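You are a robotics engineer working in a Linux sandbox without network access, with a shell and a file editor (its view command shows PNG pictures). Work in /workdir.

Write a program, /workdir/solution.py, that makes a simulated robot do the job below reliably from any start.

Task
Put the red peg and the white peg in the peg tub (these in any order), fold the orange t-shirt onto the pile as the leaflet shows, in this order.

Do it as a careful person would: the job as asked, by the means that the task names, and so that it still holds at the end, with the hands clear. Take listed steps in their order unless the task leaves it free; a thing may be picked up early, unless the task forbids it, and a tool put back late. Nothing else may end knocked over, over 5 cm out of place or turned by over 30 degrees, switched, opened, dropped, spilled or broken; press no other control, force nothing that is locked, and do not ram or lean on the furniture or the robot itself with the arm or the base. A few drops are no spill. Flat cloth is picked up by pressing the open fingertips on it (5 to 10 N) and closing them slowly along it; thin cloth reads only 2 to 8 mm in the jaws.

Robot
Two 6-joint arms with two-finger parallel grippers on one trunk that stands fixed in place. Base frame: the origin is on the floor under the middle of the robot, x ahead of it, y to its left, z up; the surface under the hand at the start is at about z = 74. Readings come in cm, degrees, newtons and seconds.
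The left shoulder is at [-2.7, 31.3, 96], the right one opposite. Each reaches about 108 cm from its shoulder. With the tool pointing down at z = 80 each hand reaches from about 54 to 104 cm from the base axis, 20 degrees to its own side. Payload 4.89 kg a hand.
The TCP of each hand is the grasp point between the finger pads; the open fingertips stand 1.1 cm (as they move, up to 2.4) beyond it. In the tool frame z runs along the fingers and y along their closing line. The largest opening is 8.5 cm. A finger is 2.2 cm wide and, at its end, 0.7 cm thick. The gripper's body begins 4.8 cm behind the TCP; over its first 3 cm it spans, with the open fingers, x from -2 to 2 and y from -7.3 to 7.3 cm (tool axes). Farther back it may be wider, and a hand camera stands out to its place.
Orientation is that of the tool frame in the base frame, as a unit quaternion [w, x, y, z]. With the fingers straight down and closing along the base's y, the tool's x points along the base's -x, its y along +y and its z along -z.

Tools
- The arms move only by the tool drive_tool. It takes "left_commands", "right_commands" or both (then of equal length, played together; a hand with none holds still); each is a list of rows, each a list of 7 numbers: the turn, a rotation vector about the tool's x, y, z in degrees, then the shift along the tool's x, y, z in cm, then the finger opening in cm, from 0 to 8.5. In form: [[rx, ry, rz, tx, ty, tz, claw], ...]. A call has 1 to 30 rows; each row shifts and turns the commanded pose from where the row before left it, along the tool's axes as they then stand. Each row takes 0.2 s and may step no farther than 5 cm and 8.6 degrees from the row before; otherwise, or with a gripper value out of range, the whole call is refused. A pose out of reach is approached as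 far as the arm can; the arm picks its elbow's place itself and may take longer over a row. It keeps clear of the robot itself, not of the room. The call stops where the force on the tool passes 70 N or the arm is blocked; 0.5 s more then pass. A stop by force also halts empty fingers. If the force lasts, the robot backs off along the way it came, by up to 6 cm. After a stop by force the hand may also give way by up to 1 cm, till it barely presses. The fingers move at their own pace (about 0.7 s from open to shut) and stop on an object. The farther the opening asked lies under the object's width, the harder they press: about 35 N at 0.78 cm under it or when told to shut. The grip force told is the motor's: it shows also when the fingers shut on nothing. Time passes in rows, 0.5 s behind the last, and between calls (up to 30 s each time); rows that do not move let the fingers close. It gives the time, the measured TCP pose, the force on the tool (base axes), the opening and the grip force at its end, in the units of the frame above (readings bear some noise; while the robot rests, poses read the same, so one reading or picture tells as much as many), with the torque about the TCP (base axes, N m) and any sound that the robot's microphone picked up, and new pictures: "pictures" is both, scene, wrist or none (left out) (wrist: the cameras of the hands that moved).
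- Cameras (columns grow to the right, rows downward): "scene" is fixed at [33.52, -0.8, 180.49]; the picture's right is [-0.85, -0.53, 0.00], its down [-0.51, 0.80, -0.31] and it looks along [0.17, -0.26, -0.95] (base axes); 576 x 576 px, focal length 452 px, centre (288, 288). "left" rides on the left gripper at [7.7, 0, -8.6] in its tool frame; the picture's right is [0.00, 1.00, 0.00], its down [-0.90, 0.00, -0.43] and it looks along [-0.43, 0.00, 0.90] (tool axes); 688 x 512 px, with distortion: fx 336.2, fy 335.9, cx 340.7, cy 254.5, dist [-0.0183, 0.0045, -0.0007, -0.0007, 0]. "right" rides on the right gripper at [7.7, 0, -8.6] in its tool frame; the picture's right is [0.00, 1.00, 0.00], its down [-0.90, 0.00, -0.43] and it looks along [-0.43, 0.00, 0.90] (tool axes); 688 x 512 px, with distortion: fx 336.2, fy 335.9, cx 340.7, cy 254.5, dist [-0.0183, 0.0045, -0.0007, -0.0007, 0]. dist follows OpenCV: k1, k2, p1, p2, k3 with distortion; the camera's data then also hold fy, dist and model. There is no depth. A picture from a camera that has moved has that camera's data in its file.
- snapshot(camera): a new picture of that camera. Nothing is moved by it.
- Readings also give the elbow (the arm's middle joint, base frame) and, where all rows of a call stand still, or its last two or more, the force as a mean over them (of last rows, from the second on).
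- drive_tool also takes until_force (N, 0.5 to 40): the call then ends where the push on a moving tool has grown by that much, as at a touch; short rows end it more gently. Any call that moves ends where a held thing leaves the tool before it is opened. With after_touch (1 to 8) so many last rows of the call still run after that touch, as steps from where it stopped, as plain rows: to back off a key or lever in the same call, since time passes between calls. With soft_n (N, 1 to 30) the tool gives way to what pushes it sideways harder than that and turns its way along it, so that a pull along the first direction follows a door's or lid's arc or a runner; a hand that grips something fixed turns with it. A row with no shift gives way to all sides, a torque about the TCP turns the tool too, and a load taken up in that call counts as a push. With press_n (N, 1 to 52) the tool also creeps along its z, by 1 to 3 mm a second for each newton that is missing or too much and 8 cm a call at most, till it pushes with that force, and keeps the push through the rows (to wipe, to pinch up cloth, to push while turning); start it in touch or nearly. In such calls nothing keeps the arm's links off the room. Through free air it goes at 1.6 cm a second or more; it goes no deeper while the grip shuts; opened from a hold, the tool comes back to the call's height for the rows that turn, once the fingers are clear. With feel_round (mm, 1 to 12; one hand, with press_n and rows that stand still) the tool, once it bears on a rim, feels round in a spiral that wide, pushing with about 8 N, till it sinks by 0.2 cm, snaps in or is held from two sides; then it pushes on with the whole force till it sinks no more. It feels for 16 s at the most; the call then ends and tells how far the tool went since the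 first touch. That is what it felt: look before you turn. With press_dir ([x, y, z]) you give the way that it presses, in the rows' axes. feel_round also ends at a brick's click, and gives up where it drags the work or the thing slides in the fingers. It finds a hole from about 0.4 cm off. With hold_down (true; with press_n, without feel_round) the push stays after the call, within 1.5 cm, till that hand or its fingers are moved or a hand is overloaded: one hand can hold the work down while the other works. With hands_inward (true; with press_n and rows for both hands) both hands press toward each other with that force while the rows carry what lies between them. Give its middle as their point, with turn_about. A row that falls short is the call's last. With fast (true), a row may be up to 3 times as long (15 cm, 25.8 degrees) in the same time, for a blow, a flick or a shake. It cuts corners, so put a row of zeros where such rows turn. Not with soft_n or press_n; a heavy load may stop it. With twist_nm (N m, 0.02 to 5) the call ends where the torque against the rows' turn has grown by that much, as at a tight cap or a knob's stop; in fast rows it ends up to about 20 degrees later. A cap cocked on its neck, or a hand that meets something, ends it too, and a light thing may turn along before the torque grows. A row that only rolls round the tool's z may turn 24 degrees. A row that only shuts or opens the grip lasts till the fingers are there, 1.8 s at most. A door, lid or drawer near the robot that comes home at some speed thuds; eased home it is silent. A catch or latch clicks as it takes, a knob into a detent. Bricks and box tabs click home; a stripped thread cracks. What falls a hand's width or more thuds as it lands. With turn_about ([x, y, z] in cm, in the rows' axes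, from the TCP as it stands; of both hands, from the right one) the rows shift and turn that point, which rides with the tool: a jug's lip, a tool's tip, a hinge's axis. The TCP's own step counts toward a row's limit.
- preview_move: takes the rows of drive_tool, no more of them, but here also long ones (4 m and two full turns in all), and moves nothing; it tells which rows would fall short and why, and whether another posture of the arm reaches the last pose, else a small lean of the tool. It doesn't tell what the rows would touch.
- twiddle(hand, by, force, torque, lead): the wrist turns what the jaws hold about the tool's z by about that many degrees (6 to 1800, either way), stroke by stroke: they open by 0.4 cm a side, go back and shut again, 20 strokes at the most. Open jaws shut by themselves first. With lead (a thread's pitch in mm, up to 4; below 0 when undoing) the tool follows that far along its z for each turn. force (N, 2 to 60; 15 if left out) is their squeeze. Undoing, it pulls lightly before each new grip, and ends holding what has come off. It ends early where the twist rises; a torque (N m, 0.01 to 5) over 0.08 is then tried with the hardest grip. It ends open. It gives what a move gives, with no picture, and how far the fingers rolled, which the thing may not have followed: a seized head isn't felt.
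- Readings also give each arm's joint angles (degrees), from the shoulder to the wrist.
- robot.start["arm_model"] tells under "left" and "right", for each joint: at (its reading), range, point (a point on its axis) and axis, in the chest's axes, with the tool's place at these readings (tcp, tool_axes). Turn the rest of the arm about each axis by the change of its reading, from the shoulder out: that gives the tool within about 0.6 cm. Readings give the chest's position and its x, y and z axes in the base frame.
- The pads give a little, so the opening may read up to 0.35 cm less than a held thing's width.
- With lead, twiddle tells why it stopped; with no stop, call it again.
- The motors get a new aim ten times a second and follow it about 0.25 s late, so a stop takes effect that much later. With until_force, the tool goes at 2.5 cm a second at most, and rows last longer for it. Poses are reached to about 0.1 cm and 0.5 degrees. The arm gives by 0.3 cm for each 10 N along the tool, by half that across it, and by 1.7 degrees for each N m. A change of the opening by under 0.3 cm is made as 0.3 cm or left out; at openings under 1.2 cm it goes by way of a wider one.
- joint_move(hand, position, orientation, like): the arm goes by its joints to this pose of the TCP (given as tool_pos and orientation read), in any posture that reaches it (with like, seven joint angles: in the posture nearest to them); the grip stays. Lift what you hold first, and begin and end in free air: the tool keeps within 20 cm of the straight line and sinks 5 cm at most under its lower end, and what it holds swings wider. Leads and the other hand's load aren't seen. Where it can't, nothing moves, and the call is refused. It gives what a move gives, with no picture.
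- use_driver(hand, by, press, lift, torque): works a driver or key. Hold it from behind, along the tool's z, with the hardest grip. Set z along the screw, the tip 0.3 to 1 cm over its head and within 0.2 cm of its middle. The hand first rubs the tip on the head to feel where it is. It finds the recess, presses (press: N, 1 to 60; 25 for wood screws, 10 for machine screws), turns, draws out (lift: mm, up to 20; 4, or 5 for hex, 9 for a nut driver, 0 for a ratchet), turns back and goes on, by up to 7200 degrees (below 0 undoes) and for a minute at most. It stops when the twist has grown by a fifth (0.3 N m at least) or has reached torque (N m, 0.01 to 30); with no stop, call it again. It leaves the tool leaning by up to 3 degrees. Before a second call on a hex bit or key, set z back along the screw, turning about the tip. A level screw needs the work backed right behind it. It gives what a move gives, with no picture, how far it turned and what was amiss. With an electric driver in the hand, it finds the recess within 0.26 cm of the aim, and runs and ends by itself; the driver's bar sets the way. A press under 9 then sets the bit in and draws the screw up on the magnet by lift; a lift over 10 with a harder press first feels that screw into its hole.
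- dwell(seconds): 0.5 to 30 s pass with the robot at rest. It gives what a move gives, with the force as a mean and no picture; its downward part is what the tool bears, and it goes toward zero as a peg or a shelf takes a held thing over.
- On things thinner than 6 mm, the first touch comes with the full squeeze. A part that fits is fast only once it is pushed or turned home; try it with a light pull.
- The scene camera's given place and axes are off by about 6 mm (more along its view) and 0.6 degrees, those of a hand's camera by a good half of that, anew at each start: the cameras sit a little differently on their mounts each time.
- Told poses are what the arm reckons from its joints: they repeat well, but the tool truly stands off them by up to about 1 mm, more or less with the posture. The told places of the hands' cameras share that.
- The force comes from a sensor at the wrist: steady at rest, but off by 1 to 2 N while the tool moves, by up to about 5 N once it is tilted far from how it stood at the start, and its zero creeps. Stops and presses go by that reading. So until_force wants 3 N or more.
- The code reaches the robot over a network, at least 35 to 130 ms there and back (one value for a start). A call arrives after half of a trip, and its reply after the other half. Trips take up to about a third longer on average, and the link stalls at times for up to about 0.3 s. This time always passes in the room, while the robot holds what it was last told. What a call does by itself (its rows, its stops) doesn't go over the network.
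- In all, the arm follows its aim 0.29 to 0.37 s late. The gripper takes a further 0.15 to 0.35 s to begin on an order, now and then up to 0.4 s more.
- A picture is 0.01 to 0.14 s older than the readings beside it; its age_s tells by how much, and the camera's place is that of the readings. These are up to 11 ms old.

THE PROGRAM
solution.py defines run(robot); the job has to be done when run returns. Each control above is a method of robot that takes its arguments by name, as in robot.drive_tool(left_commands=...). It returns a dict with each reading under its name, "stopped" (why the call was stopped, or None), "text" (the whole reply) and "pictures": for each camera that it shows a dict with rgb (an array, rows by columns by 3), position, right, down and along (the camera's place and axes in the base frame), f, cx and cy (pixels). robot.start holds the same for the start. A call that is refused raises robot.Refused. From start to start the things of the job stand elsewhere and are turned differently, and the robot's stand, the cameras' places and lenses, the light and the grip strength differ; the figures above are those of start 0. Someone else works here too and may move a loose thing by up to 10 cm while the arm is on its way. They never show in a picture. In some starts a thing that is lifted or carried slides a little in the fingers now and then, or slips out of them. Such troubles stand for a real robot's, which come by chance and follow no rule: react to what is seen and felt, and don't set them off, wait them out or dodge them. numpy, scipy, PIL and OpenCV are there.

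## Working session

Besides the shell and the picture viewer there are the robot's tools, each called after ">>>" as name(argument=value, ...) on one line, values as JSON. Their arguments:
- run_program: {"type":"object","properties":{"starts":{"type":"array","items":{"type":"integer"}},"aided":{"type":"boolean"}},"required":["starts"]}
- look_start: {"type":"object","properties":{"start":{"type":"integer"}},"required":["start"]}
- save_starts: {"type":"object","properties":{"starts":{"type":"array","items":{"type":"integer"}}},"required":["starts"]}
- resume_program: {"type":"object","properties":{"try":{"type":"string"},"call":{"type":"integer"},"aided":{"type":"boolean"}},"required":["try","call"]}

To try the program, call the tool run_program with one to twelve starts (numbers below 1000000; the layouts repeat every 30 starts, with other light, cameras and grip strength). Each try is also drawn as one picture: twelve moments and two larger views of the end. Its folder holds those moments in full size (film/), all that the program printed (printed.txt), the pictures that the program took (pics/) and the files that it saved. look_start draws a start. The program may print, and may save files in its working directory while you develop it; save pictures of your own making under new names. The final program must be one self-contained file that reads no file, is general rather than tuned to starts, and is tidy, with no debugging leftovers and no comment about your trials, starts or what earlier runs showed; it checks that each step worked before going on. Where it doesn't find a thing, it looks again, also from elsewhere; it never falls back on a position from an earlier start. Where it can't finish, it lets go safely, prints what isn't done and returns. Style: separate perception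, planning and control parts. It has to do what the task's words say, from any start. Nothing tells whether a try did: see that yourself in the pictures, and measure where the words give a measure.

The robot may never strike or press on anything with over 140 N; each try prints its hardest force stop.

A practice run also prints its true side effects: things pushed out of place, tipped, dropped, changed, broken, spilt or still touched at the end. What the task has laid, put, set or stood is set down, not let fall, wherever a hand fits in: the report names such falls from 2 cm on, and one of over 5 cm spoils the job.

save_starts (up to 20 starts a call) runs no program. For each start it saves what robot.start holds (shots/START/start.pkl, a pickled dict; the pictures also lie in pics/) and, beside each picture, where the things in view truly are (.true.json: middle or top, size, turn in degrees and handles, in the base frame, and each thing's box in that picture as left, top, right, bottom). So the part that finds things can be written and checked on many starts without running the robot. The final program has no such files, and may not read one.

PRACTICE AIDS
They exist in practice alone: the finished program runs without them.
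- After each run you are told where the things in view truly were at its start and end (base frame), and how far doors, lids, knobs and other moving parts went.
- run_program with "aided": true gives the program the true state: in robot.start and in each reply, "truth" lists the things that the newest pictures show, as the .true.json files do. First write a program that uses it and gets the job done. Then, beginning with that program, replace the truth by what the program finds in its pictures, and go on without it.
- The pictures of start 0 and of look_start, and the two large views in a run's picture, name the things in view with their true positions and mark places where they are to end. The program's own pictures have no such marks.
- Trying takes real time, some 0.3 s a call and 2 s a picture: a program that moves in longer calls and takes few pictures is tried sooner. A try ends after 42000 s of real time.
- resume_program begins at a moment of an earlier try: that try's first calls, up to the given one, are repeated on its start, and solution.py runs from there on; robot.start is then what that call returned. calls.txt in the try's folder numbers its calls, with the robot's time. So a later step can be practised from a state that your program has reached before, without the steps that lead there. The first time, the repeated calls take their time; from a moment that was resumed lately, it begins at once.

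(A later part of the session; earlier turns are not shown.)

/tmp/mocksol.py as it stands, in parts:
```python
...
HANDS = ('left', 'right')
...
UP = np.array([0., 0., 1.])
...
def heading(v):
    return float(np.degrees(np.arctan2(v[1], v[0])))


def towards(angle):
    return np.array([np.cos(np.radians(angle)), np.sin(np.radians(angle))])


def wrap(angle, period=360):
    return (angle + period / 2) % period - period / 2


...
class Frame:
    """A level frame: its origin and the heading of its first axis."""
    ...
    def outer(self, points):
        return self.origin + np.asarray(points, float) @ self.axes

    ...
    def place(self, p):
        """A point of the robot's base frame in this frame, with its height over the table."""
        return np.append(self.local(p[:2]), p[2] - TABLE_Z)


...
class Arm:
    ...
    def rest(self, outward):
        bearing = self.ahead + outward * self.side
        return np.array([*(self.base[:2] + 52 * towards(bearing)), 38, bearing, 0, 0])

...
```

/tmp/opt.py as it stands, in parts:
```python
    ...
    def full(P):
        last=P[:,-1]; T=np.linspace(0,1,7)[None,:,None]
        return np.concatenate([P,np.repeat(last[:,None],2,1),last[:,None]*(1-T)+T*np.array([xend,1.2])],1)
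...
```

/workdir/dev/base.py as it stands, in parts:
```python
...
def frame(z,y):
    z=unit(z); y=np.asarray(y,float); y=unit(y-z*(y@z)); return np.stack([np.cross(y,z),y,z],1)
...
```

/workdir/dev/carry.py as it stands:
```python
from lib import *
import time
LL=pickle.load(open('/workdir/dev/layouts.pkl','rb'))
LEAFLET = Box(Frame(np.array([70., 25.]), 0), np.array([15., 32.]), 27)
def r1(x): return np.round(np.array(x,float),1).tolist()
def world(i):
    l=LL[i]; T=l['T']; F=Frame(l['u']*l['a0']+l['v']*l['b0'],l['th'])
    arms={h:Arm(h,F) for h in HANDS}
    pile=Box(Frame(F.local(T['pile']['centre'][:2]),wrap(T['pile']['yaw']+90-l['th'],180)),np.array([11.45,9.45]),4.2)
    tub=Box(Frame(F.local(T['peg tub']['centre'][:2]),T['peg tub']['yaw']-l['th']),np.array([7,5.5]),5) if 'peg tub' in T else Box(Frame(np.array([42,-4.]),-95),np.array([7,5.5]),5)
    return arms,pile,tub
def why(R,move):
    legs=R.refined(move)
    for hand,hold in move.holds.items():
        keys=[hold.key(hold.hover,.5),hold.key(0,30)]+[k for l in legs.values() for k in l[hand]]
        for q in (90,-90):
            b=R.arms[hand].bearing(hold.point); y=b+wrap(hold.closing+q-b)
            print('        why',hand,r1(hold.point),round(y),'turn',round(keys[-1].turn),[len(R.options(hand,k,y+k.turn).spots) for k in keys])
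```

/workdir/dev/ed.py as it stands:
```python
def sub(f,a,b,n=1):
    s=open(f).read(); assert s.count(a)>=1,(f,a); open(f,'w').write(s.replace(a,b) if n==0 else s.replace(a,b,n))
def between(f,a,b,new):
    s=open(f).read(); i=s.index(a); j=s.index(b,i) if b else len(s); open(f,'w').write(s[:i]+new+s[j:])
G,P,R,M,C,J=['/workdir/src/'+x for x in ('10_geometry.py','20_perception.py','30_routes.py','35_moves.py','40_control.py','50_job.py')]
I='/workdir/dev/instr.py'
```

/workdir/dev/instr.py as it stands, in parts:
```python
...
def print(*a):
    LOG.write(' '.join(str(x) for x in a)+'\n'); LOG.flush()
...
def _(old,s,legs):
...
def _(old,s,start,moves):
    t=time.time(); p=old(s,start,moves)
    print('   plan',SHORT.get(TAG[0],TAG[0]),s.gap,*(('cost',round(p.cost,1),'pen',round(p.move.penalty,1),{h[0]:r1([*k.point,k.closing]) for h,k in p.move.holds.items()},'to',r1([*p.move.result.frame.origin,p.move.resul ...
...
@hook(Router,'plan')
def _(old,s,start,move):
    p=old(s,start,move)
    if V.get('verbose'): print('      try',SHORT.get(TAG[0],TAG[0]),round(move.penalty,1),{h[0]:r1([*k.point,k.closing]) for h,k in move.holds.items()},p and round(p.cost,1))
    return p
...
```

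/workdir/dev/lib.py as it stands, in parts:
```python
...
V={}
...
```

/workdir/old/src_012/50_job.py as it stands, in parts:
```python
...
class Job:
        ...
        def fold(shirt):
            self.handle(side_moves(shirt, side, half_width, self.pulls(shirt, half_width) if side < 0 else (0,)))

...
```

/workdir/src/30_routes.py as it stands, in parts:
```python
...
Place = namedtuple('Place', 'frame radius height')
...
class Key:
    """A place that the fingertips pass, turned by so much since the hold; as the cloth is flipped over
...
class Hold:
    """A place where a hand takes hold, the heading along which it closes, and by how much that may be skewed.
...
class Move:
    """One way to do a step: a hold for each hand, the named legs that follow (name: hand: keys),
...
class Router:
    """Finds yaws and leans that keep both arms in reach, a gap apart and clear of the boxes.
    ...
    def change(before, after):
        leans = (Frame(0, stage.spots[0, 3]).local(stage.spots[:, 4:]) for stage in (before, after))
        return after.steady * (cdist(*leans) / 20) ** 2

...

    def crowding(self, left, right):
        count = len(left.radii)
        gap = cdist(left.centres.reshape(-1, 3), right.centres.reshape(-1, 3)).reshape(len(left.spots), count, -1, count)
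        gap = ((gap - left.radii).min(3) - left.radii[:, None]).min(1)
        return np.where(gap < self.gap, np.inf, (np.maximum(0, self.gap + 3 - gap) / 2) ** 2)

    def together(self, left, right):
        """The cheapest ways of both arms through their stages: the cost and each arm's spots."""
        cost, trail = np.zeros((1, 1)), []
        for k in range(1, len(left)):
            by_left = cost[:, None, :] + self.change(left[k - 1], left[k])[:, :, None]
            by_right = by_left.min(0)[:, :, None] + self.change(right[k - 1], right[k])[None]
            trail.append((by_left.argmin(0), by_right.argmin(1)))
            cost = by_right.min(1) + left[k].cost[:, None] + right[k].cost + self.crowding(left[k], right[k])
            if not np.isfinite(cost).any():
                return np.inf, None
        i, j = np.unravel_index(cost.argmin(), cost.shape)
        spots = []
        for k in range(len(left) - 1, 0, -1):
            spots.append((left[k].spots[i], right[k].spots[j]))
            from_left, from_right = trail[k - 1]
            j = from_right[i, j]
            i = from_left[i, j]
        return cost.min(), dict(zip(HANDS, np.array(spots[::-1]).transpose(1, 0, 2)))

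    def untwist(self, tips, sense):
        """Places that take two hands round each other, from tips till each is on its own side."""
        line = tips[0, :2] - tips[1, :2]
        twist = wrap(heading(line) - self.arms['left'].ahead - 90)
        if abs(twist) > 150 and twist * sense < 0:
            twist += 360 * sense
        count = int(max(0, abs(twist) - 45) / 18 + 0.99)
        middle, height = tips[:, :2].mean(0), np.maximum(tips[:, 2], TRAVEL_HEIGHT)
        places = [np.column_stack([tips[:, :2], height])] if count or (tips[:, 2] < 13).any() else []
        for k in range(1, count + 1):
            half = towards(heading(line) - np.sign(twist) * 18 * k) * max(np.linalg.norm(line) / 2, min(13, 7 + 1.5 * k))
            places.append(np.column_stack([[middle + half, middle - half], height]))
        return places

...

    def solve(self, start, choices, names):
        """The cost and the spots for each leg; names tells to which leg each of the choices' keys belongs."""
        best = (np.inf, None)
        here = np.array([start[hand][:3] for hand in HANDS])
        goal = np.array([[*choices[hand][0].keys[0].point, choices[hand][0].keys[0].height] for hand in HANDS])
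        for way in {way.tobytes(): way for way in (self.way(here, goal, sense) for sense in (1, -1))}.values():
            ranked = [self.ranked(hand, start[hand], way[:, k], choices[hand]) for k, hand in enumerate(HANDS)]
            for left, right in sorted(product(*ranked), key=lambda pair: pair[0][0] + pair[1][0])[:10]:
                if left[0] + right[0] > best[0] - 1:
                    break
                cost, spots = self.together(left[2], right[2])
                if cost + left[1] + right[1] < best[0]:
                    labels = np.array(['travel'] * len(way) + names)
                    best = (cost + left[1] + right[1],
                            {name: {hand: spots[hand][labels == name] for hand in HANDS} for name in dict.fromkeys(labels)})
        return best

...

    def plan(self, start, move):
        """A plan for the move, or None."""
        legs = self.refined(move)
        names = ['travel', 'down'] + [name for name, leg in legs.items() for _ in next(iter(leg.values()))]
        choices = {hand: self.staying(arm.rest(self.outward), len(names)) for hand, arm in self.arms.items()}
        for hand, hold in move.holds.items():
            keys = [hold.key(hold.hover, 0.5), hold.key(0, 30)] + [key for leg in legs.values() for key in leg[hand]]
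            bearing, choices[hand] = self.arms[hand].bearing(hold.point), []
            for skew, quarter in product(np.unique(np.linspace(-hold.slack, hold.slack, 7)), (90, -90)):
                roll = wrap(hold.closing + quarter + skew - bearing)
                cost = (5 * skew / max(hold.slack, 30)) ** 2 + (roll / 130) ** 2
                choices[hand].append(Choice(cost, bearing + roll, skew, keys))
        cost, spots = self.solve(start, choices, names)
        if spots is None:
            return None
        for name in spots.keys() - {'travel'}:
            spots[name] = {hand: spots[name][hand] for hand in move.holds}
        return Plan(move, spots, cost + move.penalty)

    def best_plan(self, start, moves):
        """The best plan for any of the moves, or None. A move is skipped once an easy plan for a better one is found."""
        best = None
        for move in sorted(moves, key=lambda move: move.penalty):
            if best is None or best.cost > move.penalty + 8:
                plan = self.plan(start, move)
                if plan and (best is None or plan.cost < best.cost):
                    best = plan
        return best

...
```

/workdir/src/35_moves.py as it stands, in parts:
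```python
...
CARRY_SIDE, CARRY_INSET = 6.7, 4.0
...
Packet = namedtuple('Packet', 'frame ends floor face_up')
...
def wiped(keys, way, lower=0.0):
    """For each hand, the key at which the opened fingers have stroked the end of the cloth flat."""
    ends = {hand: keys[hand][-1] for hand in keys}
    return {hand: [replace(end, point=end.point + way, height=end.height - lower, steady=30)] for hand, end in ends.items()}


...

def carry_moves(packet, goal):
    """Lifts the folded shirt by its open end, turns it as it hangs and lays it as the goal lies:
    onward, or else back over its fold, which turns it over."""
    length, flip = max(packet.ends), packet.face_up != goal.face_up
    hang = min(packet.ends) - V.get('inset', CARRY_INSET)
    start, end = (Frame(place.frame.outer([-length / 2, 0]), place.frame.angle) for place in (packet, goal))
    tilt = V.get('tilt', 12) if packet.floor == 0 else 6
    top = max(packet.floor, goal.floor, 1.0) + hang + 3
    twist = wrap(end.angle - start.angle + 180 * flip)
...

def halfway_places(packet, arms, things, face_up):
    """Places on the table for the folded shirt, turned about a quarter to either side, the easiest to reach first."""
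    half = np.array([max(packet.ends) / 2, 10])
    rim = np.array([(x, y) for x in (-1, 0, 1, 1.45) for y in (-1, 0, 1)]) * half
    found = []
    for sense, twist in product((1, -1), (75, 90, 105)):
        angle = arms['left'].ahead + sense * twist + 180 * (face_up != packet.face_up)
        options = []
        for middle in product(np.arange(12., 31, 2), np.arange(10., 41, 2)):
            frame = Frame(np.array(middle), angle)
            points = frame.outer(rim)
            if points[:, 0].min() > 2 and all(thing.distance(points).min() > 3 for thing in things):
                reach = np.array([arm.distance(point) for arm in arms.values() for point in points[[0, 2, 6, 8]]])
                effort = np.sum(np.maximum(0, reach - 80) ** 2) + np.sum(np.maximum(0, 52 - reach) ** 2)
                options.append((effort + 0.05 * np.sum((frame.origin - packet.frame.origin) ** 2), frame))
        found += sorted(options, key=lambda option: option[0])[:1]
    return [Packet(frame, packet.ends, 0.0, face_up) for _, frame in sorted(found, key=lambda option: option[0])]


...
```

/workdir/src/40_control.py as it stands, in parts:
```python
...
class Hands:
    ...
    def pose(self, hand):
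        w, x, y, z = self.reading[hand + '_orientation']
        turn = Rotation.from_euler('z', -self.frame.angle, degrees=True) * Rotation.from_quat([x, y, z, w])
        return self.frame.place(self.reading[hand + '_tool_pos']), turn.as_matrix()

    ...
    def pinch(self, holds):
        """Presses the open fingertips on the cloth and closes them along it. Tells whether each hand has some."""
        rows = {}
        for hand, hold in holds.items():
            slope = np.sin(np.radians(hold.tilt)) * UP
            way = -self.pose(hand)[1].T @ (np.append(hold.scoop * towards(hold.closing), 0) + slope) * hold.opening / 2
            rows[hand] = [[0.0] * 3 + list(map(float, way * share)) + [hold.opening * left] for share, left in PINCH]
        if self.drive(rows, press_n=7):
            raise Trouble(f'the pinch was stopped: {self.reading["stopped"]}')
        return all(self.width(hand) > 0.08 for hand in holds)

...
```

```bash
cd /workdir; cat > /tmp/e.py <<'E'
from ed import *
between(M,"            for along, height, lean, mode in ((0.3","        yield Move(holds, {'lift': {hand: keys[hand][:3]",'''            for along, height, lean in ((0.3, hang + 0.3, 0), (3.7, hang - 1.7, 0), (0.55 * hang, 0.62 * hang, 8),
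                                        (0.85 * hang, 0.3 * hang + 0.7, 15), (hang, 1.7, 20)):
                keys[hand].append(Key(end.outer([along, (-side if flip else side) * CARRY_SIDE]), goal.floor + height,
                                      twist, wish=-lean * towards(end.angle), steady=8))
''')
E
dev/py /tmp/e.py; cat > /tmp/a.py <<'E'
from carry import *
for i in map(int,sys.argv[1:]):
    arms,pile,tub=world(i); R=Router(arms,[pile,tub,LEAFLET],2.5,40); start={h:a.rest(40) for h,a in arms.items()}
    diag=arms['left'].ahead>20; t=time.time()
    pk_=Packet(Frame(np.array([14.4,12 if diag else 26.9]),0),[22.2,22.2],0,False); goal=Packet(pile.frame,pk_.ends,4.2,True)
    c=lambda a,b:[p and round(p.cost) for p in (R.plan(start,m) for m in carry_moves(a,b))]
    out=f'{i} {[r1(a.base[:2]) for a in arms.values()]} direct {c(pk_,goal)}'
    for pl in halfway_places(pk_,arms,[pile,tub],True): out+=f'\n     {r1([*pl.frame.origin,pl.frame.angle])} {c(pk_,pl)} {c(pl,goal)}'
    print(out,round(time.time()-t),flush=True)
E
(dev/py /tmp/a.py 13 17 20 0 14 > /tmp/o1 &  dev/py /tmp/a.py 2 29 1 10 4 > /tmp/o2; wait); cat /tmp/o1 /tmp/o2
```

```text
13 [[-49.5, 69.0], [-50.3, -15.0]] direct [None, None, None, None]
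     [14.0, 26.0, 269.5] [21, None] [30, None]
     [14.0, 26.0, 89.5] [22, None] [27, None]
     [16.0, 28.0, 254.5] [12, None] [34, None]
     [16.0, 28.0, 74.5] [25, None] [38, None]
     [16.0, 26.0, 284.5] [25, None] [36, None]
     [16.0, 26.0, 104.5] [11, None] [34, None] 72
17 [[-20.0, 34.0], [-20.3, -50.0]] direct [34, 48, None, None]
     [24.0, 14.0, 74.8] [17, None] [None, 35]
     [26.0, 16.0, 104.8] [16, None] [None, 32]
     [20.0, 14.0, 89.8] [16, None] [None, 32]
     [24.0, 20.0, 254.8] [14, None] [19, 39]
     [28.0, 22.0, 284.8] [20, None] [16, 50]
     [20.0, 20.0, 269.8] [11, None] [17, 38] 123
20 [[-20.2, 97.0], [-20.6, 13.0]] direct [None, None, None, None]
     [28.0, 40.0, 284.8] [17, None] [73, None]
     [28.0, 40.0, 104.8] [8, None] [73, None]
     [30.0, 40.0, 269.8] [17, None] [78, None]
     [30.0, 40.0, 89.8] [10, None] [72, None]
     [30.0, 40.0, 74.8] [21, None] [67, None]
     [30.0, 40.0, 254.8] [13, None] [81, None] 82
0 [[-18.8, 83.0], [-19.6, -1.0]] direct [None, None, None, None]
     [30.0, 38.0, 284.5] [18, None] [19, None]
     [30.0, 38.0, 104.5] [9, None] [26, None]
     [30.0, 40.0, 254.5] [9, None] [28, None]
     [30.0, 40.0, 74.5] [19, None] [16, None]
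     [30.0, 40.0, 269.5] [12, None] [21, None]
     [30.0, 40.0, 89.5] [12, None] [19, None] 122
14 [[-33.8, 44.1], [-33.8, -39.9]] direct [40, 46, None, None]
     [18.0, 16.0, 90.0] [17, None] [16, 37]
     [16.0, 18.0, 75.0] [18, None] [17, 38]
     [18.0, 16.0, 105.0] [12, None] [16, 37]
     [16.0, 20.0, 270.0] [11, None] [16, 43]
     [16.0, 22.0, 255.0] [10, None] [18, 44]
     [16.0, 22.0, 285.0] [21, None] [11, 46] 133
2 [[-61.6, -25.2], [-2.7, -85.2]] direct [None, None, None, None]
     [26.0, 12.0, 149.5] [None, None] [None, None, 133, None]
     [20.0, 18.0, 329.5] [None, None, None, None] [None, None]
     [20.0, 18.0, 119.5] [None, None] [None, None]
     [30.0, 12.0, 134.5] [None, None] [None, None, None, None]
     [18.0, 22.0, 314.5] [None, None, None, None] [None, None]
     [18.0, 22.0, 299.5] [None, None] [None, None] 8
29 [[-56.8, -7.8], [2.3, -67.5]] direct [60, 35, None, 95]
     [26.0, 12.0, 149.8] [20, 68] [38, None, 72, None]
     [20.0, 18.0, 329.8] [54, None, 105, None] [31, 42]
     [20.0, 18.0, 119.8] [34, None] [None, 73]
     [22.0, 18.0, 134.8] [36, None] [None, None, 71, None]
     [18.0, 22.0, 314.8] [33, None, 108, None] [33, 46]
     [18.0, 22.0, 299.8] [30, 105] [30, 39] 87
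1 [[-56.0, -14.3], [3.1, -73.9]] direct [39, 74, None, None]
     [26.0, 12.0, 149.8] [24, None] [None, None, 80, None]
     [20.0, 18.0, 329.8] [79, None, None, None] [None, None]
     [20.0, 18.0, 119.8] [42, None] [None, None]
     [22.0, 18.0, 134.8] [45, None] [None, None, 81, None]
     [18.0, 22.0, 314.8] [65, None, None, None] [38, 75]
     [18.0, 22.0, 299.8] [65, None] [33, 52] 58
10 [[-53.9, 49.6], [-54.2, -34.4]] direct [116, 78, None, None]
     [14.0, 16.0, 89.8] [36, None] [None, 105]
     [14.0, 20.0, 269.8] [40, None] [22, 73]
     [16.0, 16.0, 104.8] [31, None] [60, 107]
     [16.0, 18.0, 74.8] [36, None] [None, 110]
     [16.0, 22.0, 284.8] [67, None] [20, 98]
     [16.0, 22.0, 254.8] [43, None] [25, 76] 62
4 [[-26.7, 63.7], [-26.3, -20.3]] direct [56, 51, None, None]
     [24.0, 22.0, 255.2] [9, None] [17, 48]
     [24.0, 22.0, 75.2] [18, None] [10, 55]
     [24.0, 22.0, 285.2] [18, None] [11, 53]
     [24.0, 22.0, 105.2] [8, None] [16, 54]
     [24.0, 22.0, 270.2] [12, None] [11, 48]
     [24.0, 22.0, 90.2] [12, None] [10, 53] 139
```

```bash
cd /workdir; cat > /tmp/e.py <<'E'
from ed import *
between(R,'    def crowding(self','    def untwist','''    def crowding(self, left, right):
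        """What each pair of the two arms' spots costs by their nearness."""
        (p, p_squared), (q, q_squared) = ((np.float32(c), np.float32((c * c).sum(-1))) for c in
                                          (left.centres.transpose(1, 0, 2), right.centres.transpose(1, 0, 2)))
        gap = np.full((len(left.spots), len(right.spots)), np.inf, np.float32)
        for centres, squared, radius in zip(p, p_squared, np.float32(left.radii)):
            apart = np.sqrt(np.abs(squared[:, None] + q_squared[:, None] - 2 * centres @ q.transpose(0, 2, 1)))
            gap = np.minimum(gap, (apart - np.float32(right.radii)[:, None, None]).min(0) - radius)
        return np.where(gap < self.gap, np.inf, (np.maximum(0, self.gap + 3 - gap) / 2) ** 2)

    def together(self, left, right, bound):
        """The cheapest ways of both arms through their stages, if under the bound: the cost and each arm's spots."""
        cost, trail = np.zeros((1, 1)), []
        for k in range(1, len(left)):
            by_left = cost.T[None] + self.change(left[k - 1], left[k]).T[:, None]
            by_right = by_left.min(2)[:, None] + self.change(right[k - 1], right[k]).T[None]
            trail.append((by_left.argmin(2), by_right.argmin(2)))
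            cost = by_right.min(2) + left[k].cost[:, None] + right[k].cost + self.crowding(left[k], right[k])
            if not cost.min() < bound:
                return np.inf, None
        i, j = np.unravel_index(cost.argmin(), cost.shape)
        spots = []
        for k in range(len(left) - 1, 0, -1):
            spots.append((left[k].spots[i], right[k].spots[j]))
            from_left, from_right = trail[k - 1]
            j = from_right[i, j]
            i = from_left[i, j]
        return cost.min(), dict(zip(HANDS, np.array(spots[::-1]).transpose(1, 0, 2)))

''')
sub(R,'''    def solve(self, start, choices, names):
        """The cost and the spots for each leg; names tells to which leg each of the choices' keys belongs."""
        best = (np.inf, None)''','''    def solve(self, start, choices, names, bound=np.inf):
        """The cost and the spots for each leg; names tells to which leg each of the choices' keys belongs."""
        best = (bound, None)''')
sub(R,'self.together(left[2], right[2])','self.together(left[2], right[2], best[0] - left[1] - right[1])')
sub(R,'''    def plan(self, start, move):
        """A plan for the move, or None."""''','''    def plan(self, start, move, bound=np.inf):
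        """A plan for the move that costs less than the bound, or None."""''')
sub(R,'self.solve(start, choices, names)','self.solve(start, choices, names, bound - move.penalty)')
sub(R,'''                plan = self.plan(start, move)
                if plan and (best is None or plan.cost < best.cost):
                    best = plan
''','''                best = self.plan(start, move, best.cost if best else np.inf) or best
''')
sub(I,'def _(old,s,start,move):\n    p=old(s,start,move)','def _(old,s,start,move,*a):\n    p=old(s,start,move,*a)',0)
E
dev/py /tmp/e.py; cat > /tmp/b.py <<'E'
from carry import *
import cProfile,pstats
arms,pile,tub=world(14); R=Router(arms,[pile,tub,LEAFLET],2.5,40); start={h:a.rest(40) for h,a in arms.items()}
pk_=Packet(Frame(np.array([14.4,26.9]),0),[22.2,22.2],0,False); goal=Packet(pile.frame,pk_.ends,4.2,True)
pr=cProfile.Profile(); pr.enable()
p=R.best_plan(start,carry_moves(pk_,goal)); pr.disable(); print(p.cost)
pstats.Stats(pr).sort_stats('tottime').print_stats(6)
for n,l in p.legs.items():
    for a,b in zip(*l.values()): print(n,np.round(a).tolist(),np.round(b).tolist())
arms,pile,tub=world(2); R=Router(arms,[pile,tub,LEAFLET],2.5,40); start={h:a.rest(40) for h,a in arms.items()}
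pk_=Packet(Frame(np.array([14.4,12]),0),[22.2,22.2],0,False); goal=Packet(pile.frame,pk_.ends,4.2,True)
for m in carry_moves(pk_,goal): why(R,m)
E
dev/py /tmp/b.py
```

```text
39.53965667329721
         418445 function calls (418437 primitive calls) in 4.964 seconds

   Ordered by: internal time
   List reduced from 166 to 6 due to restriction <6>

   ncalls  tottime  percall  cumtime  percall filename:lineno(function)
    12293    1.898    0.000    1.898    0.000 {method 'reduce' of 'numpy.ufunc' objects}
      120    1.450    0.012    2.940    0.024 src:614(crowding)
      241    0.546    0.002    0.546    0.002 {method 'argmin' of 'numpy.ndarray' objects}
        6    0.238    0.040    4.114    0.686 src:624(together)
      664    0.168    0.000    0.416    0.001 src:147(posture)
      664    0.097    0.000    0.774    0.001 src:585(options)


travel [9.0, 71.0, 35.0, 46.0, 0.0, 0.0] [9.0, -60.0, 35.0, -24.0, 0.0, 0.0]
travel [11.0, 65.0, 33.0, 52.0, 0.0, 0.0] [11.0, -47.0, 33.0, -7.0, 0.0, 0.0]
travel [14.0, 59.0, 30.0, 58.0, 0.0, 0.0] [14.0, -33.0, 30.0, 9.0, 0.0, 0.0]
travel [16.0, 52.0, 28.0, 63.0, 0.0, 0.0] [16.0, -20.0, 28.0, 26.0, 0.0, 0.0]
travel [19.0, 46.0, 25.0, 69.0, 0.0, 0.0] [19.0, -7.0, 25.0, 42.0, 0.0, 0.0]
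travel [22.0, 40.0, 23.0, 75.0, 0.0, 0.0] [22.0, 7.0, 23.0, 58.0, -2.0, 11.0]
travel [24.0, 34.0, 20.0, 81.0, -7.0, -8.0] [24.0, 20.0, 20.0, 75.0, -6.0, 21.0]
travel [24.0, 34.0, 7.0, 90.0, -12.0, -8.0] [24.0, 20.0, 7.0, 90.0, -12.0, 20.0]
down [24.0, 34.0, 1.0, 90.0, -12.0, -8.0] [24.0, 20.0, 1.0, 90.0, -12.0, 20.0]
lift [22.0, 34.0, 3.0, 90.0, -7.0, -8.0] [22.0, 20.0, 3.0, 90.0, -7.0, 21.0]
lift [18.0, 34.0, 9.0, 90.0, -7.0, -8.0] [18.0, 20.0, 9.0, 90.0, -7.0, 21.0]
lift [14.0, 34.0, 15.0, 90.0, -7.0, -8.0] [14.0, 20.0, 15.0, 90.0, -8.0, 20.0]
lift [11.0, 34.0, 25.0, 90.0, -8.0, -8.0] [11.0, 20.0, 25.0, 90.0, -9.0, 20.0]
lay [13.0, 29.0, 25.0, 71.0, -8.0, -7.0] [9.0, 16.0, 25.0, 71.0, 2.0, 19.0]
lay [14.0, 24.0, 25.0, 51.0, -9.0, -7.0] [6.0, 13.0, 25.0, 51.0, 13.0, 18.0]
lay [15.0, 18.0, 25.0, 32.0, -9.0, -6.0] [4.0, 11.0, 25.0, 32.0, 17.0, 8.0]
lay [15.0, 11.0, 25.0, 13.0, -10.0, -5.0] [2.0, 9.0, 25.0, 13.0, 17.0, 8.0]
lay [15.0, 5.0, 25.0, -7.0, -10.0, -4.0] [1.0, 7.0, 25.0, -7.0, 18.0, 7.0]
lay [13.0, -1.0, 25.0, -26.0, -11.0, -3.0] [1.0, 4.0, 25.0, -26.0, 18.0, 7.0]
lay [11.0, -7.0, 25.0, -45.0, -11.0, -2.0] [2.0, 2.0, 25.0, -45.0, 22.0, -4.0]
lay [9.0, -13.0, 25.0, -65.0, -11.0, -1.0] [3.0, -1.0, 25.0, -65.0, 21.0, -5.0]
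lay [6.0, -18.0, 25.0, -84.0, -11.0, -0.0] [4.0, -4.0, 25.0, -84.0, 32.0, -10.0]
lay [6.0, -18.0, 23.0, -84.0, -11.0, -1.0] [5.0, -4.0, 23.0, -84.0, 31.0, -10.0]
lay [9.0, -17.0, 21.0, -84.0, -11.0, -1.0] [8.0, -4.0, 21.0, -84.0, 31.0, -11.0]
lay [16.0, -17.0, 15.0, -84.0, -11.0, -2.0] [14.0, -3.0, 15.0, -84.0, 30.0, -13.0]
lay [21.0, -16.0, 10.0, -84.0, -11.0, -2.0] [20.0, -3.0, 10.0, -84.0, 30.0, -14.0]
lay [24.0, -16.0, 6.0, -84.0, -11.0, -3.0] [23.0, -3.0, 6.0, -84.0, 39.0, -9.0]
wipe [28.0, -16.0, 6.0, -84.0, -11.0, -3.0] [26.0, -2.0, 6.0, -84.0, 38.0, -10.0]
        why left [24.1, 18.7] 90 turn -174 [0, 0, 41, 54, 59, 58, 59, 59, 62, 65, 70, 75, 81, 85, 93, 94, 89, 80, 70, 58, 49]
        why left [24.1, 18.7] -90 turn -174 [0, 0, 41, 54, 59, 58, 57, 22, 1, 0, 0, 0, 0, 0, 0, 0, 0, 0, 0, 0, 0]
        why right [24.1, 5.3] 90 turn -174 [11, 6, 29, 48, 50, 47, 51, 54, 56, 58, 58, 59, 59, 63, 46, 47, 53, 60, 64, 61, 59]
        why right [24.1, 5.3] -90 turn -174 [11, 11, 37, 41, 35, 26, 0, 0, 0, 0, 0, 0, 0, 0, 0, 0, 0, 0, 0, 0, 0]
        why left [24.1, 18.7] 90 turn 186 [0, 0, 41, 54, 59, 58, 65, 72, 81, 85, 80, 21, 0, 0, 0, 0, 0, 0, 0, 0, 0, 0]
        why left [24.1, 18.7] -90 turn 186 [0, 0, 41, 54, 59, 58, 65, 72, 81, 85, 90, 94, 95, 95, 94, 93, 94, 89, 80, 70, 58, 49]
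        why right [24.1, 5.3] 90 turn 186 [11, 6, 29, 48, 50, 47, 48, 52, 53, 53, 53, 54, 52, 17, 0, 0, 0, 0, 0, 0, 0, 0]
        why right [24.1, 5.3] -90 turn 186 [11, 11, 37, 41, 35, 26, 48, 52, 53, 53, 53, 54, 54, 58, 61, 65, 68, 68, 68, 65, 53, 51]
        why left [24.1, 5.3] 90 turn -174 [3, 0, 46, 66, 70, 69, 76, 82, 86, 90, 91, 92, 92, 90, 90, 90, 85, 76, 69, 54, 47]
        why left [24.1, 5.3] -90 turn -174 [3, 3, 52, 66, 70, 69, 73, 51, 5, 0, 0, 0, 0, 0, 0, 0, 0, 0, 0, 0, 0]
        why right [24.1, 18.7] 90 turn -174 [0, 0, 6, 19, 21, 19, 23, 32, 37, 48, 58, 67, 76, 85, 69, 70, 74, 81, 85, 83, 82]
        why right [24.1, 18.7] -90 turn -174 [0, 0, 3, 10, 8, 5, 0, 0, 0, 0, 0, 0, 0, 0, 0, 0, 0, 0, 0, 0, 0]
        why left [24.1, 5.3] 90 turn 186 [3, 0, 46, 66, 70, 69, 69, 66, 65, 65, 58, 9, 0, 0, 0, 0, 0, 0, 0, 0, 0, 0]
        why left [24.1, 5.3] -90 turn 186 [3, 3, 52, 66, 70, 69, 69, 66, 65, 65, 66, 70, 73, 78, 83, 90, 90, 85, 76, 69, 54, 47]
        why right [24.1, 18.7] 90 turn 186 [0, 0, 6, 19, 21, 19, 24, 32, 40, 48, 58, 65, 72, 42, 3, 0, 0, 0, 0, 0, 0, 0]
        why right [24.1, 18.7] -90 turn 186 [0, 0, 3, 10, 8, 5, 24, 32, 40, 48, 58, 65, 74, 81, 85, 90, 93, 92, 90, 90, 87, 83]
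```

```bash
cd /workdir; cat > /tmp/e.py <<'E'
from ed import *
between(M,'def carry_moves','def halfway_places','''def carry_keys(start, end, hang, floors, side, twist, flip):
    """Keys for a hand that holds so far from the fold and to one side; start and end are frames on the fold."""
    def key(frame, along, across, height, lean, turn, flipped):
        return Key(frame.outer([along, across * CARRY_SIDE]), height, turn, flip * flipped, -lean * towards(frame.angle),
                   steady=6)

    top, over, count = max(*floors, 1.0) + hang + 3, start.outer([0.45 * hang, 0]), int(abs(twist) / 20) + 1
    keys = [key(start, along, side, height, lean, 0, flipped) for along, height, lean, flipped in
            ((hang, floors[0] + 3, 10, 0), (0.6 * hang, floors[0] + 0.8 * hang, 0, 0.3), (0.45 * hang, top, 0, 0.5))]
    for part in np.arange(1, count + 1) / count:
        middle = Frame(over + part * (end.origin - over), start.angle + part * twist)
        keys.append(key(middle, 0, side, top, 0, part * twist, 0.5))
    return keys + [key(end, along, -side if flip else side, floors[1] + height, lean, twist, flipped)
                   for along, height, lean, flipped in
                   ((0.3, hang + 0.3, 0, 0.5), (3.7, hang - 1.7, 0, 0.5), (0.55 * hang, 0.62 * hang, 8, 0.6),
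                    (0.85 * hang, 0.3 * hang + 0.7, 15, 0.8), (hang, 1.7, 20, 1))]


def carry_moves(packet, goal):
    """Lifts the folded shirt by its open end, turns it as it hangs and lays it as the goal lies:
    onward, or else back over its fold, which turns it over."""
    flip, hang = packet.face_up != goal.face_up, min(packet.ends) - V.get('inset', CARRY_INSET)
    start, end = (Frame(place.frame.outer([-max(packet.ends) / 2, 0]), place.frame.angle) for place in (packet, goal))
    least = wrap(end.angle - start.angle + 180 * flip)
    twists = [least] + [least - 360 * np.sign(least)] * (abs(least) > 140)
    styles = ((V.get('tilt', 12) if packet.floor == 0 else 6, 0, 0), (6, 30, 20))
    for (tilt, slack, penalty), sides, twist in product(styles, ((1, -1), (-1, 1)), twists):
        holds, keys = {}, {}
        for hand, side in zip(HANDS, sides):
            opening = packet.ends[side < 0] + 1.2 - hang
            height = packet.floor + 0.6 + (opening / 2 + 0.7) * np.sin(np.radians(tilt))
            holds[hand] = Hold(start.outer([hang + opening / 2, side * CARRY_SIDE]), height, start.angle, opening,
                               slack, tilt, V.get('scoop', True))
            keys[hand] = carry_keys(start, end, hang, (packet.floor, goal.floor), side, twist, flip)
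        yield Move(holds, {'lay': keys, 'wipe': wiped(keys, 4 * towards(end.angle))},
                   Place(goal.frame, 18, goal.floor + 1.3), penalty)


''')
sub(M,"    for sense, twist in product((1, -1), (75, 90, 105)):","    for sense, twist in product((1, -1), V.get('twists', (75, 90, 105))):")
sub(M,"* (abs(least) > 140)","* int(abs(least) > 140)")
sub(C,'''            slope = np.sin(np.radians(hold.tilt)) * UP
            way = -self.pose(hand)[1].T @ (np.append(hold.scoop * towards(hold.closing), 0) + slope) * hold.opening / 2
''','''            turn = self.pose(hand)[1]
            closing = towards(hold.closing + wrap(heading(turn[:, 1]) - hold.closing, 180))
            way = -turn.T @ np.append(hold.scoop * closing, np.sin(np.radians(hold.tilt))) * hold.opening / 2
''')
E
dev/py /tmp/e.py; cat > /tmp/a.py <<'E'
from carry import *
V['twists']=(30,50,70,90,110,130,150)
def show(p):
    if not p: return 'None'
    return f"{p.cost:.0f}/{p.move.penalty:.0f} hold {[np.round(p.legs['down'][h][-1][3:]).astype(int).tolist() for h in HANDS]} end {[np.round(p.legs['lay'][h][-1][3:]).astype(int).tolist() for h in HANDS]}"
for i in map(int,sys.argv[1:]):
    arms,pile,tub=world(i); R=Router(arms,[pile,tub,LEAFLET],2.5,40); start={h:a.rest(40) for h,a in arms.items()}
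    diag=arms['left'].ahead>20; t=time.time()
    pk_=Packet(Frame(np.array([14.4,12 if diag else 26.9]),0),[22.2,22.2],0,False); goal=Packet(pile.frame,pk_.ends,4.2,True)
    c=lambda a,b:show(R.best_plan(start,carry_moves(a,b)))
    print(f'{i} {[r1(a.base[:2]) for a in arms.values()]} direct {c(pk_,goal)}',round(time.time()-t),flush=True)
    for pl in sorted(halfway_places(pk_,arms,[pile,tub],True),key=lambda p:p.frame.angle%360):
        b=c(pl,goal); print(f'     {r1([*pl.frame.origin,pl.frame.angle%360])} {c(pk_,pl) if b!="None" else ""} | {b}',flush=True)
E
(timeout 560 dev/py /tmp/a.py 2 25 > /tmp/o1 & timeout 560 dev/py /tmp/a.py 1 7 > /tmp/o2; wait); cat /tmp/o1 /tmp/o2
```

```text
2 [[-61.6, -25.2], [-2.7, -85.2]] direct 103/20 hold [[-110, 3, 24], [-90, -6, 48]] end [[116, 20, 21], [96, -11, -3]] 10
     [16.0, 16.0, 14.5] None | 89/20 hold [[-106, 5, 36], [104, -16, 37]] end [[-114, 11, 3], [95, -7, 8]]
     [16.0, 18.0, 74.5]  | None
     [14.0, 14.0, 94.5]  | None
     [18.0, 18.0, 114.5]  | None
     [30.0, 12.0, 134.5]  | None
     [24.0, 12.0, 154.5] 82/20 hold [[-110, 3, 24], [90, -6, 28]] end [[-96, 29, 5], [64, -6, 18]] | 107/20 hold [[-116, 9, 5], [-86, 3, 32]] end [[96, 9, 20], [125, -18, 5]]
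     [20.0, 14.0, 174.5] 75/20 hold [[-110, 4, 28], [90, -6, 32]] end [[-76, 28, 17], [84, 4, 22]] | 76/20 hold [[-106, 5, -5], [-86, 4, 20]] end [[86, 9, 20], [105, -18, 5]]
     [22.0, 16.0, 194.5] None | 56/0 hold [[-76, 13, -1], [-76, 6, 26]] end [[95, 13, 30], [95, -18, 5]]
     [16.0, 22.0, 254.5]  | None
     [14.0, 20.0, 274.5] None | 92/0 hold [[4, 3, 12], [4, 47, 16]] end [[95, 8, -8], [96, -25, 15]]
     [16.0, 22.0, 294.5] None | 100/0 hold [[24, 13, 19], [25, 39, 31]] end [[95, 8, -8], [96, -14, 17]]
     [18.0, 22.0, 314.5]  | None
     [24.0, 14.0, 334.5] None | 114/20 hold [[35, 33, 29], [84, -2, 36]] end [[66, 8, -8], [116, -7, 8]]
     [18.0, 14.0, 354.5] None | 78/20 hold [[-116, 10, 35], [94, -9, 35]] end [[-105, 3, 11], [105, -14, 17]]
25 [[-65.5, -14.6], [-6.3, -74.2]] direct 89/20 hold [[-110, 3, 24], [-90, -6, 48]] end [[112, 17, 9], [92, -15, -12]] 16
     [16.0, 16.0, 14.8] None | 80/20 hold [[-105, 4, 36], [105, -13, 26]] end [[-118, 11, 1], [92, -6, 9]]
     [16.0, 16.0, 74.8]  | None
     [14.0, 14.0, 94.8] None | 108/20 hold [[-5, 43, -10], [215, 46, 25]] end [[-98, 11, 1], [122, 0, 0]]
     [18.0, 18.0, 114.8] None | 161/20 hold [[15, 21, -1], [35, 43, 23]] end [[-98, 22, 19], [-78, -11, -1]]
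     [22.0, 18.0, 134.8] 83/20 hold [[-110, 3, 24], [90, -6, 24]] end [[-115, 38, -3], [45, 4, 22]] | 147/0 hold [[45, 17, 0], [45, 37, 20]] end [[-88, 22, 19], [-88, -11, -1]]
     [26.0, 12.0, 154.8] 90/20 hold [[-110, 3, 24], [90, -6, 24]] end [[-95, 29, 2], [65, 3, 11]] | 87/20 hold [[-115, 9, 5], [-95, 9, 31]] end [[92, 17, 9], [112, -22, -3]]
     [20.0, 14.0, 174.8] 71/20 hold [[-110, 3, 24], [90, -6, 24]] end [[-75, 29, 3], [85, 2, 11]] | 61/20 hold [[-95, 6, -5], [-85, 4, 20]] end [[92, 17, 9], [102, -15, -12]]
     [22.0, 16.0, 194.8] 76/20 hold [[-110, 4, 28], [90, -6, 32]] end [[-55, 30, 13], [105, 6, 21]] | 37/0 hold [[-75, 14, -5], [-75, 7, 22]] end [[92, 17, 9], [92, -15, -12]]
     [16.0, 22.0, 254.8] 102/20 hold [[-110, 4, 28], [90, -6, 32]] end [[5, 11, 15], [165, 10, 32]] | 37/0 hold [[-15, 19, 7], [-15, -8, 15]] end [[92, 17, 9], [92, -15, -12]]
     [14.0, 20.0, 274.8] 91/20 hold [[-110, 4, 28], [90, -6, 32]] end [[25, 0, 0], [185, -1, 29]] | 37/0 hold [[5, 11, 13], [5, -17, 11]] end [[92, 11, 0], [92, -26, -13]]
     [16.0, 22.0, 294.8] None | 70/0 hold [[25, 24, 24], [25, 2, 14]] end [[92, 17, 9], [92, -15, -12]]
     [18.0, 22.0, 314.8]  | None
     [20.0, 18.0, 334.8] None | 96/20 hold [[35, 30, 27], [75, 3, 32]] end [[62, 11, 1], [102, -1, 19]]
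     [14.0, 14.0, 354.8]  | None
1 [[-56.0, -14.3], [3.1, -73.9]] direct 40/0 hold [[-90, -12, 8], [-90, -12, 32]] end [[90, 12, 19], [90, -11, -3]] 14
     [16.0, 16.0, 14.8] 134/0 hold [[90, -12, 8], [90, -12, 32]] end [[-75, 36, 31], [-75, -23, 32]] | 33/20 hold [[-85, -7, 7], [105, -9, 10]] end [[-100, 0, 0], [90, -7, 8]]
     [16.0, 16.0, 74.8]  | None
     [14.0, 16.0, 94.8]  | None
     [18.0, 18.0, 114.8] 38/0 hold [[90, -12, 12], [90, -12, 32]] end [[25, 9, -6], [25, 20, 21]] | 122/20 hold [[25, 6, -4], [45, 30, 21]] end [[-90, 17, 9], [-70, -6, -21]]
     [22.0, 18.0, 134.8] 44/0 hold [[90, -12, 12], [90, -12, 32]] end [[45, 9, -6], [45, 21, 20]] | 100/0 hold [[45, 8, -9], [45, 31, 14]] end [[-90, 17, 9], [-90, -21, -6]]
     [24.0, 12.0, 154.8] 25/0 hold [[-90, -12, 12], [90, -12, 20]] end [[-115, 19, -2], [65, 2, 11]] | 77/20 hold [[-115, 4, -6], [-85, 4, 20]] end [[90, 6, 9], [120, -21, -6]]
     [20.0, 14.0, 174.8] 20/0 hold [[-90, -12, 12], [90, -12, 20]] end [[-95, 19, -1], [85, 1, 11]] | 50/20 hold [[-95, 6, -5], [-85, 4, 20]] end [[90, 6, 9], [100, -21, -6]]
     [22.0, 18.0, 194.8] 22/0 hold [[-90, -12, 12], [90, -12, 20]] end [[-75, 19, 10], [105, 2, 11]] | 29/0 hold [[-75, 16, -12], [-75, 9, 15]] end [[90, 12, 19], [90, -11, -3]]
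     [24.0, 18.0, 254.8] 36/0 hold [[-90, -12, 12], [90, -12, 20]] end [[-15, 10, 4], [165, 6, 21]] | 28/0 hold [[-15, 19, 7], [-15, -8, 15]] end [[90, 6, 9], [90, -21, -6]]
     [14.0, 20.0, 274.8] 39/0 hold [[-90, -12, 12], [90, -12, 20]] end [[5, 0, 0], [185, -4, 29]] | 28/0 hold [[5, 11, 13], [5, -17, 11]] end [[90, 6, 9], [90, -21, -6]]
     [16.0, 22.0, 294.8] 64/0 hold [[-90, -12, 12], [90, -12, 20]] end [[25, 10, 4], [205, 0, 40]] | 33/0 hold [[25, -5, 11], [25, 20, 23]] end [[90, -4, -10], [90, -4, 19]]
     [18.0, 22.0, 314.8] 68/0 hold [[-90, -12, 12], [90, -12, 20]] end [[45, 10, 4], [225, -10, 37]] | 40/0 hold [[45, 0, 17], [45, 14, 31]] end [[90, -4, -10], [90, -4, 19]]
     [18.0, 18.0, 334.8] 82/0 hold [[-90, -12, 8], [-90, -12, 32]] end [[65, 32, 9], [65, -29, 41]] | 28/0 hold [[-115, -4, 20], [65, 3, 34]] end [[-90, 0, 0], [90, -7, 8]]
     [14.0, 14.0, 354.8] 77/0 hold [[-90, -12, 8], [-90, -12, 32]] end [[85, 27, 27], [85, -33, 29]] | 14/0 hold [[-95, -11, 13], [85, -10, 21]] end [[-90, 0, 0], [90, -7, 8]]
7 [[-61.1, -10.8], [-1.5, -69.9]] direct 65/20 hold [[-100, -4, 9], [-90, -6, 32]] end [[101, 17, 8], [91, -14, -13]] 26
     [16.0, 16.0, 15.2] 149/20 hold [[80, -4, 13], [90, -6, 32]] end [[-65, 38, 29], [-75, -13, 26]] | 49/20 hold [[-95, -4, 20], [105, -11, 18]] end [[-109, 0, 0], [91, -7, 9]]
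     [16.0, 16.0, 75.2] 83/20 hold [[80, -4, 13], [90, -6, 32]] end [[-5, 10, 4], [-15, 33, 34]] | 74/20 hold [[-15, -2, -6], [135, -38, 30]] end [[-89, 0, 0], [61, -7, 9]]
     [14.0, 16.0, 95.2] 64/20 hold [[80, -4, 13], [90, -6, 32]] end [[15, 9, -7], [5, 21, 20]] | 82/20 hold [[5, 48, -2], [205, 42, 14]] end [[-89, 6, -9], [111, 0, 0]]
     [18.0, 18.0, 115.2] 68/20 hold [[80, -4, 13], [90, -6, 32]] end [[35, 18, -13], [25, 30, 13]] | 84/20 hold [[15, 40, 5], [225, 32, 24]] end [[-99, 6, -9], [111, 0, 0]]
     [28.0, 10.0, 135.2] 59/20 hold [[-100, -3, 17], [90, -6, 20]] end [[-125, 27, -11], [45, 3, 11]] | 54/0 hold [[45, 39, 23], [45, 23, 6]] end [[-89, 2, -19], [-89, -7, 9]]
     [24.0, 12.0, 155.2] 49/20 hold [[-100, -3, 17], [90, -6, 20]] end [[-105, 29, 1], [65, 2, 11]] | 72/20 hold [[65, 19, 27], [75, 8, 6]] end [[-89, 2, -19], [-79, -7, 9]]
     [20.0, 14.0, 175.2] 43/20 hold [[-100, -3, 17], [90, -6, 20]] end [[-85, 20, 9], [85, 2, 11]] | 54/20 hold [[-95, 5, -8], [-85, 4, 20]] end [[91, 6, 9], [101, -22, -4]]
     [22.0, 18.0, 195.2] 47/20 hold [[-100, -3, 17], [90, -6, 20]] end [[-65, 20, 9], [105, 2, 11]] | 30/0 hold [[-75, 14, -5], [-75, 6, 22]] end [[91, 11, -1], [91, -25, -15]]
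     [16.0, 22.0, 255.2] 54/20 hold [[-100, -3, 17], [90, -6, 20]] end [[-5, 2, 11], [165, 8, 32]] | 28/0 hold [[-15, 19, 8], [-15, -9, 15]] end [[91, 6, 9], [91, -22, -4]]
     [14.0, 20.0, 275.2] 52/20 hold [[-100, -3, 17], [90, -6, 20]] end [[15, 0, 0], [185, -2, 29]] | 27/0 hold [[5, 11, 13], [5, -17, 10]] end [[91, 11, -1], [91, -25, -15]]
     [16.0, 22.0, 295.2] 64/20 hold [[-100, -3, 17], [90, -6, 20]] end [[35, 0, 0], [205, -9, 37]] | 39/0 hold [[25, 2, 14], [25, 27, 26]] end [[91, 6, -9], [91, -13, 18]]
     [18.0, 22.0, 315.2] 70/20 hold [[-100, -3, 17], [90, -6, 20]] end [[55, 11, 3], [225, -16, 45]] | 61/0 hold [[45, 14, 31], [45, -3, 14]] end [[91, 12, 18], [91, -22, -4]]
     [18.0, 18.0, 335.2] 97/20 hold [[-100, -4, 9], [-90, -6, 32]] end [[75, 32, 8], [65, -30, 32]] | 53/20 hold [[-125, 7, 20], [65, 8, 32]] end [[-99, 0, 0], [91, -7, 9]]
     [14.0, 14.0, 355.2] 85/20 hold [[-100, -4, 9], [-90, -6, 32]] end [[95, 21, 34], [85, 3, 11]] | 36/20 hold [[-105, -3, 13], [85, -5, 16]] end [[-99, 0, 0], [91, -7, 9]]
```

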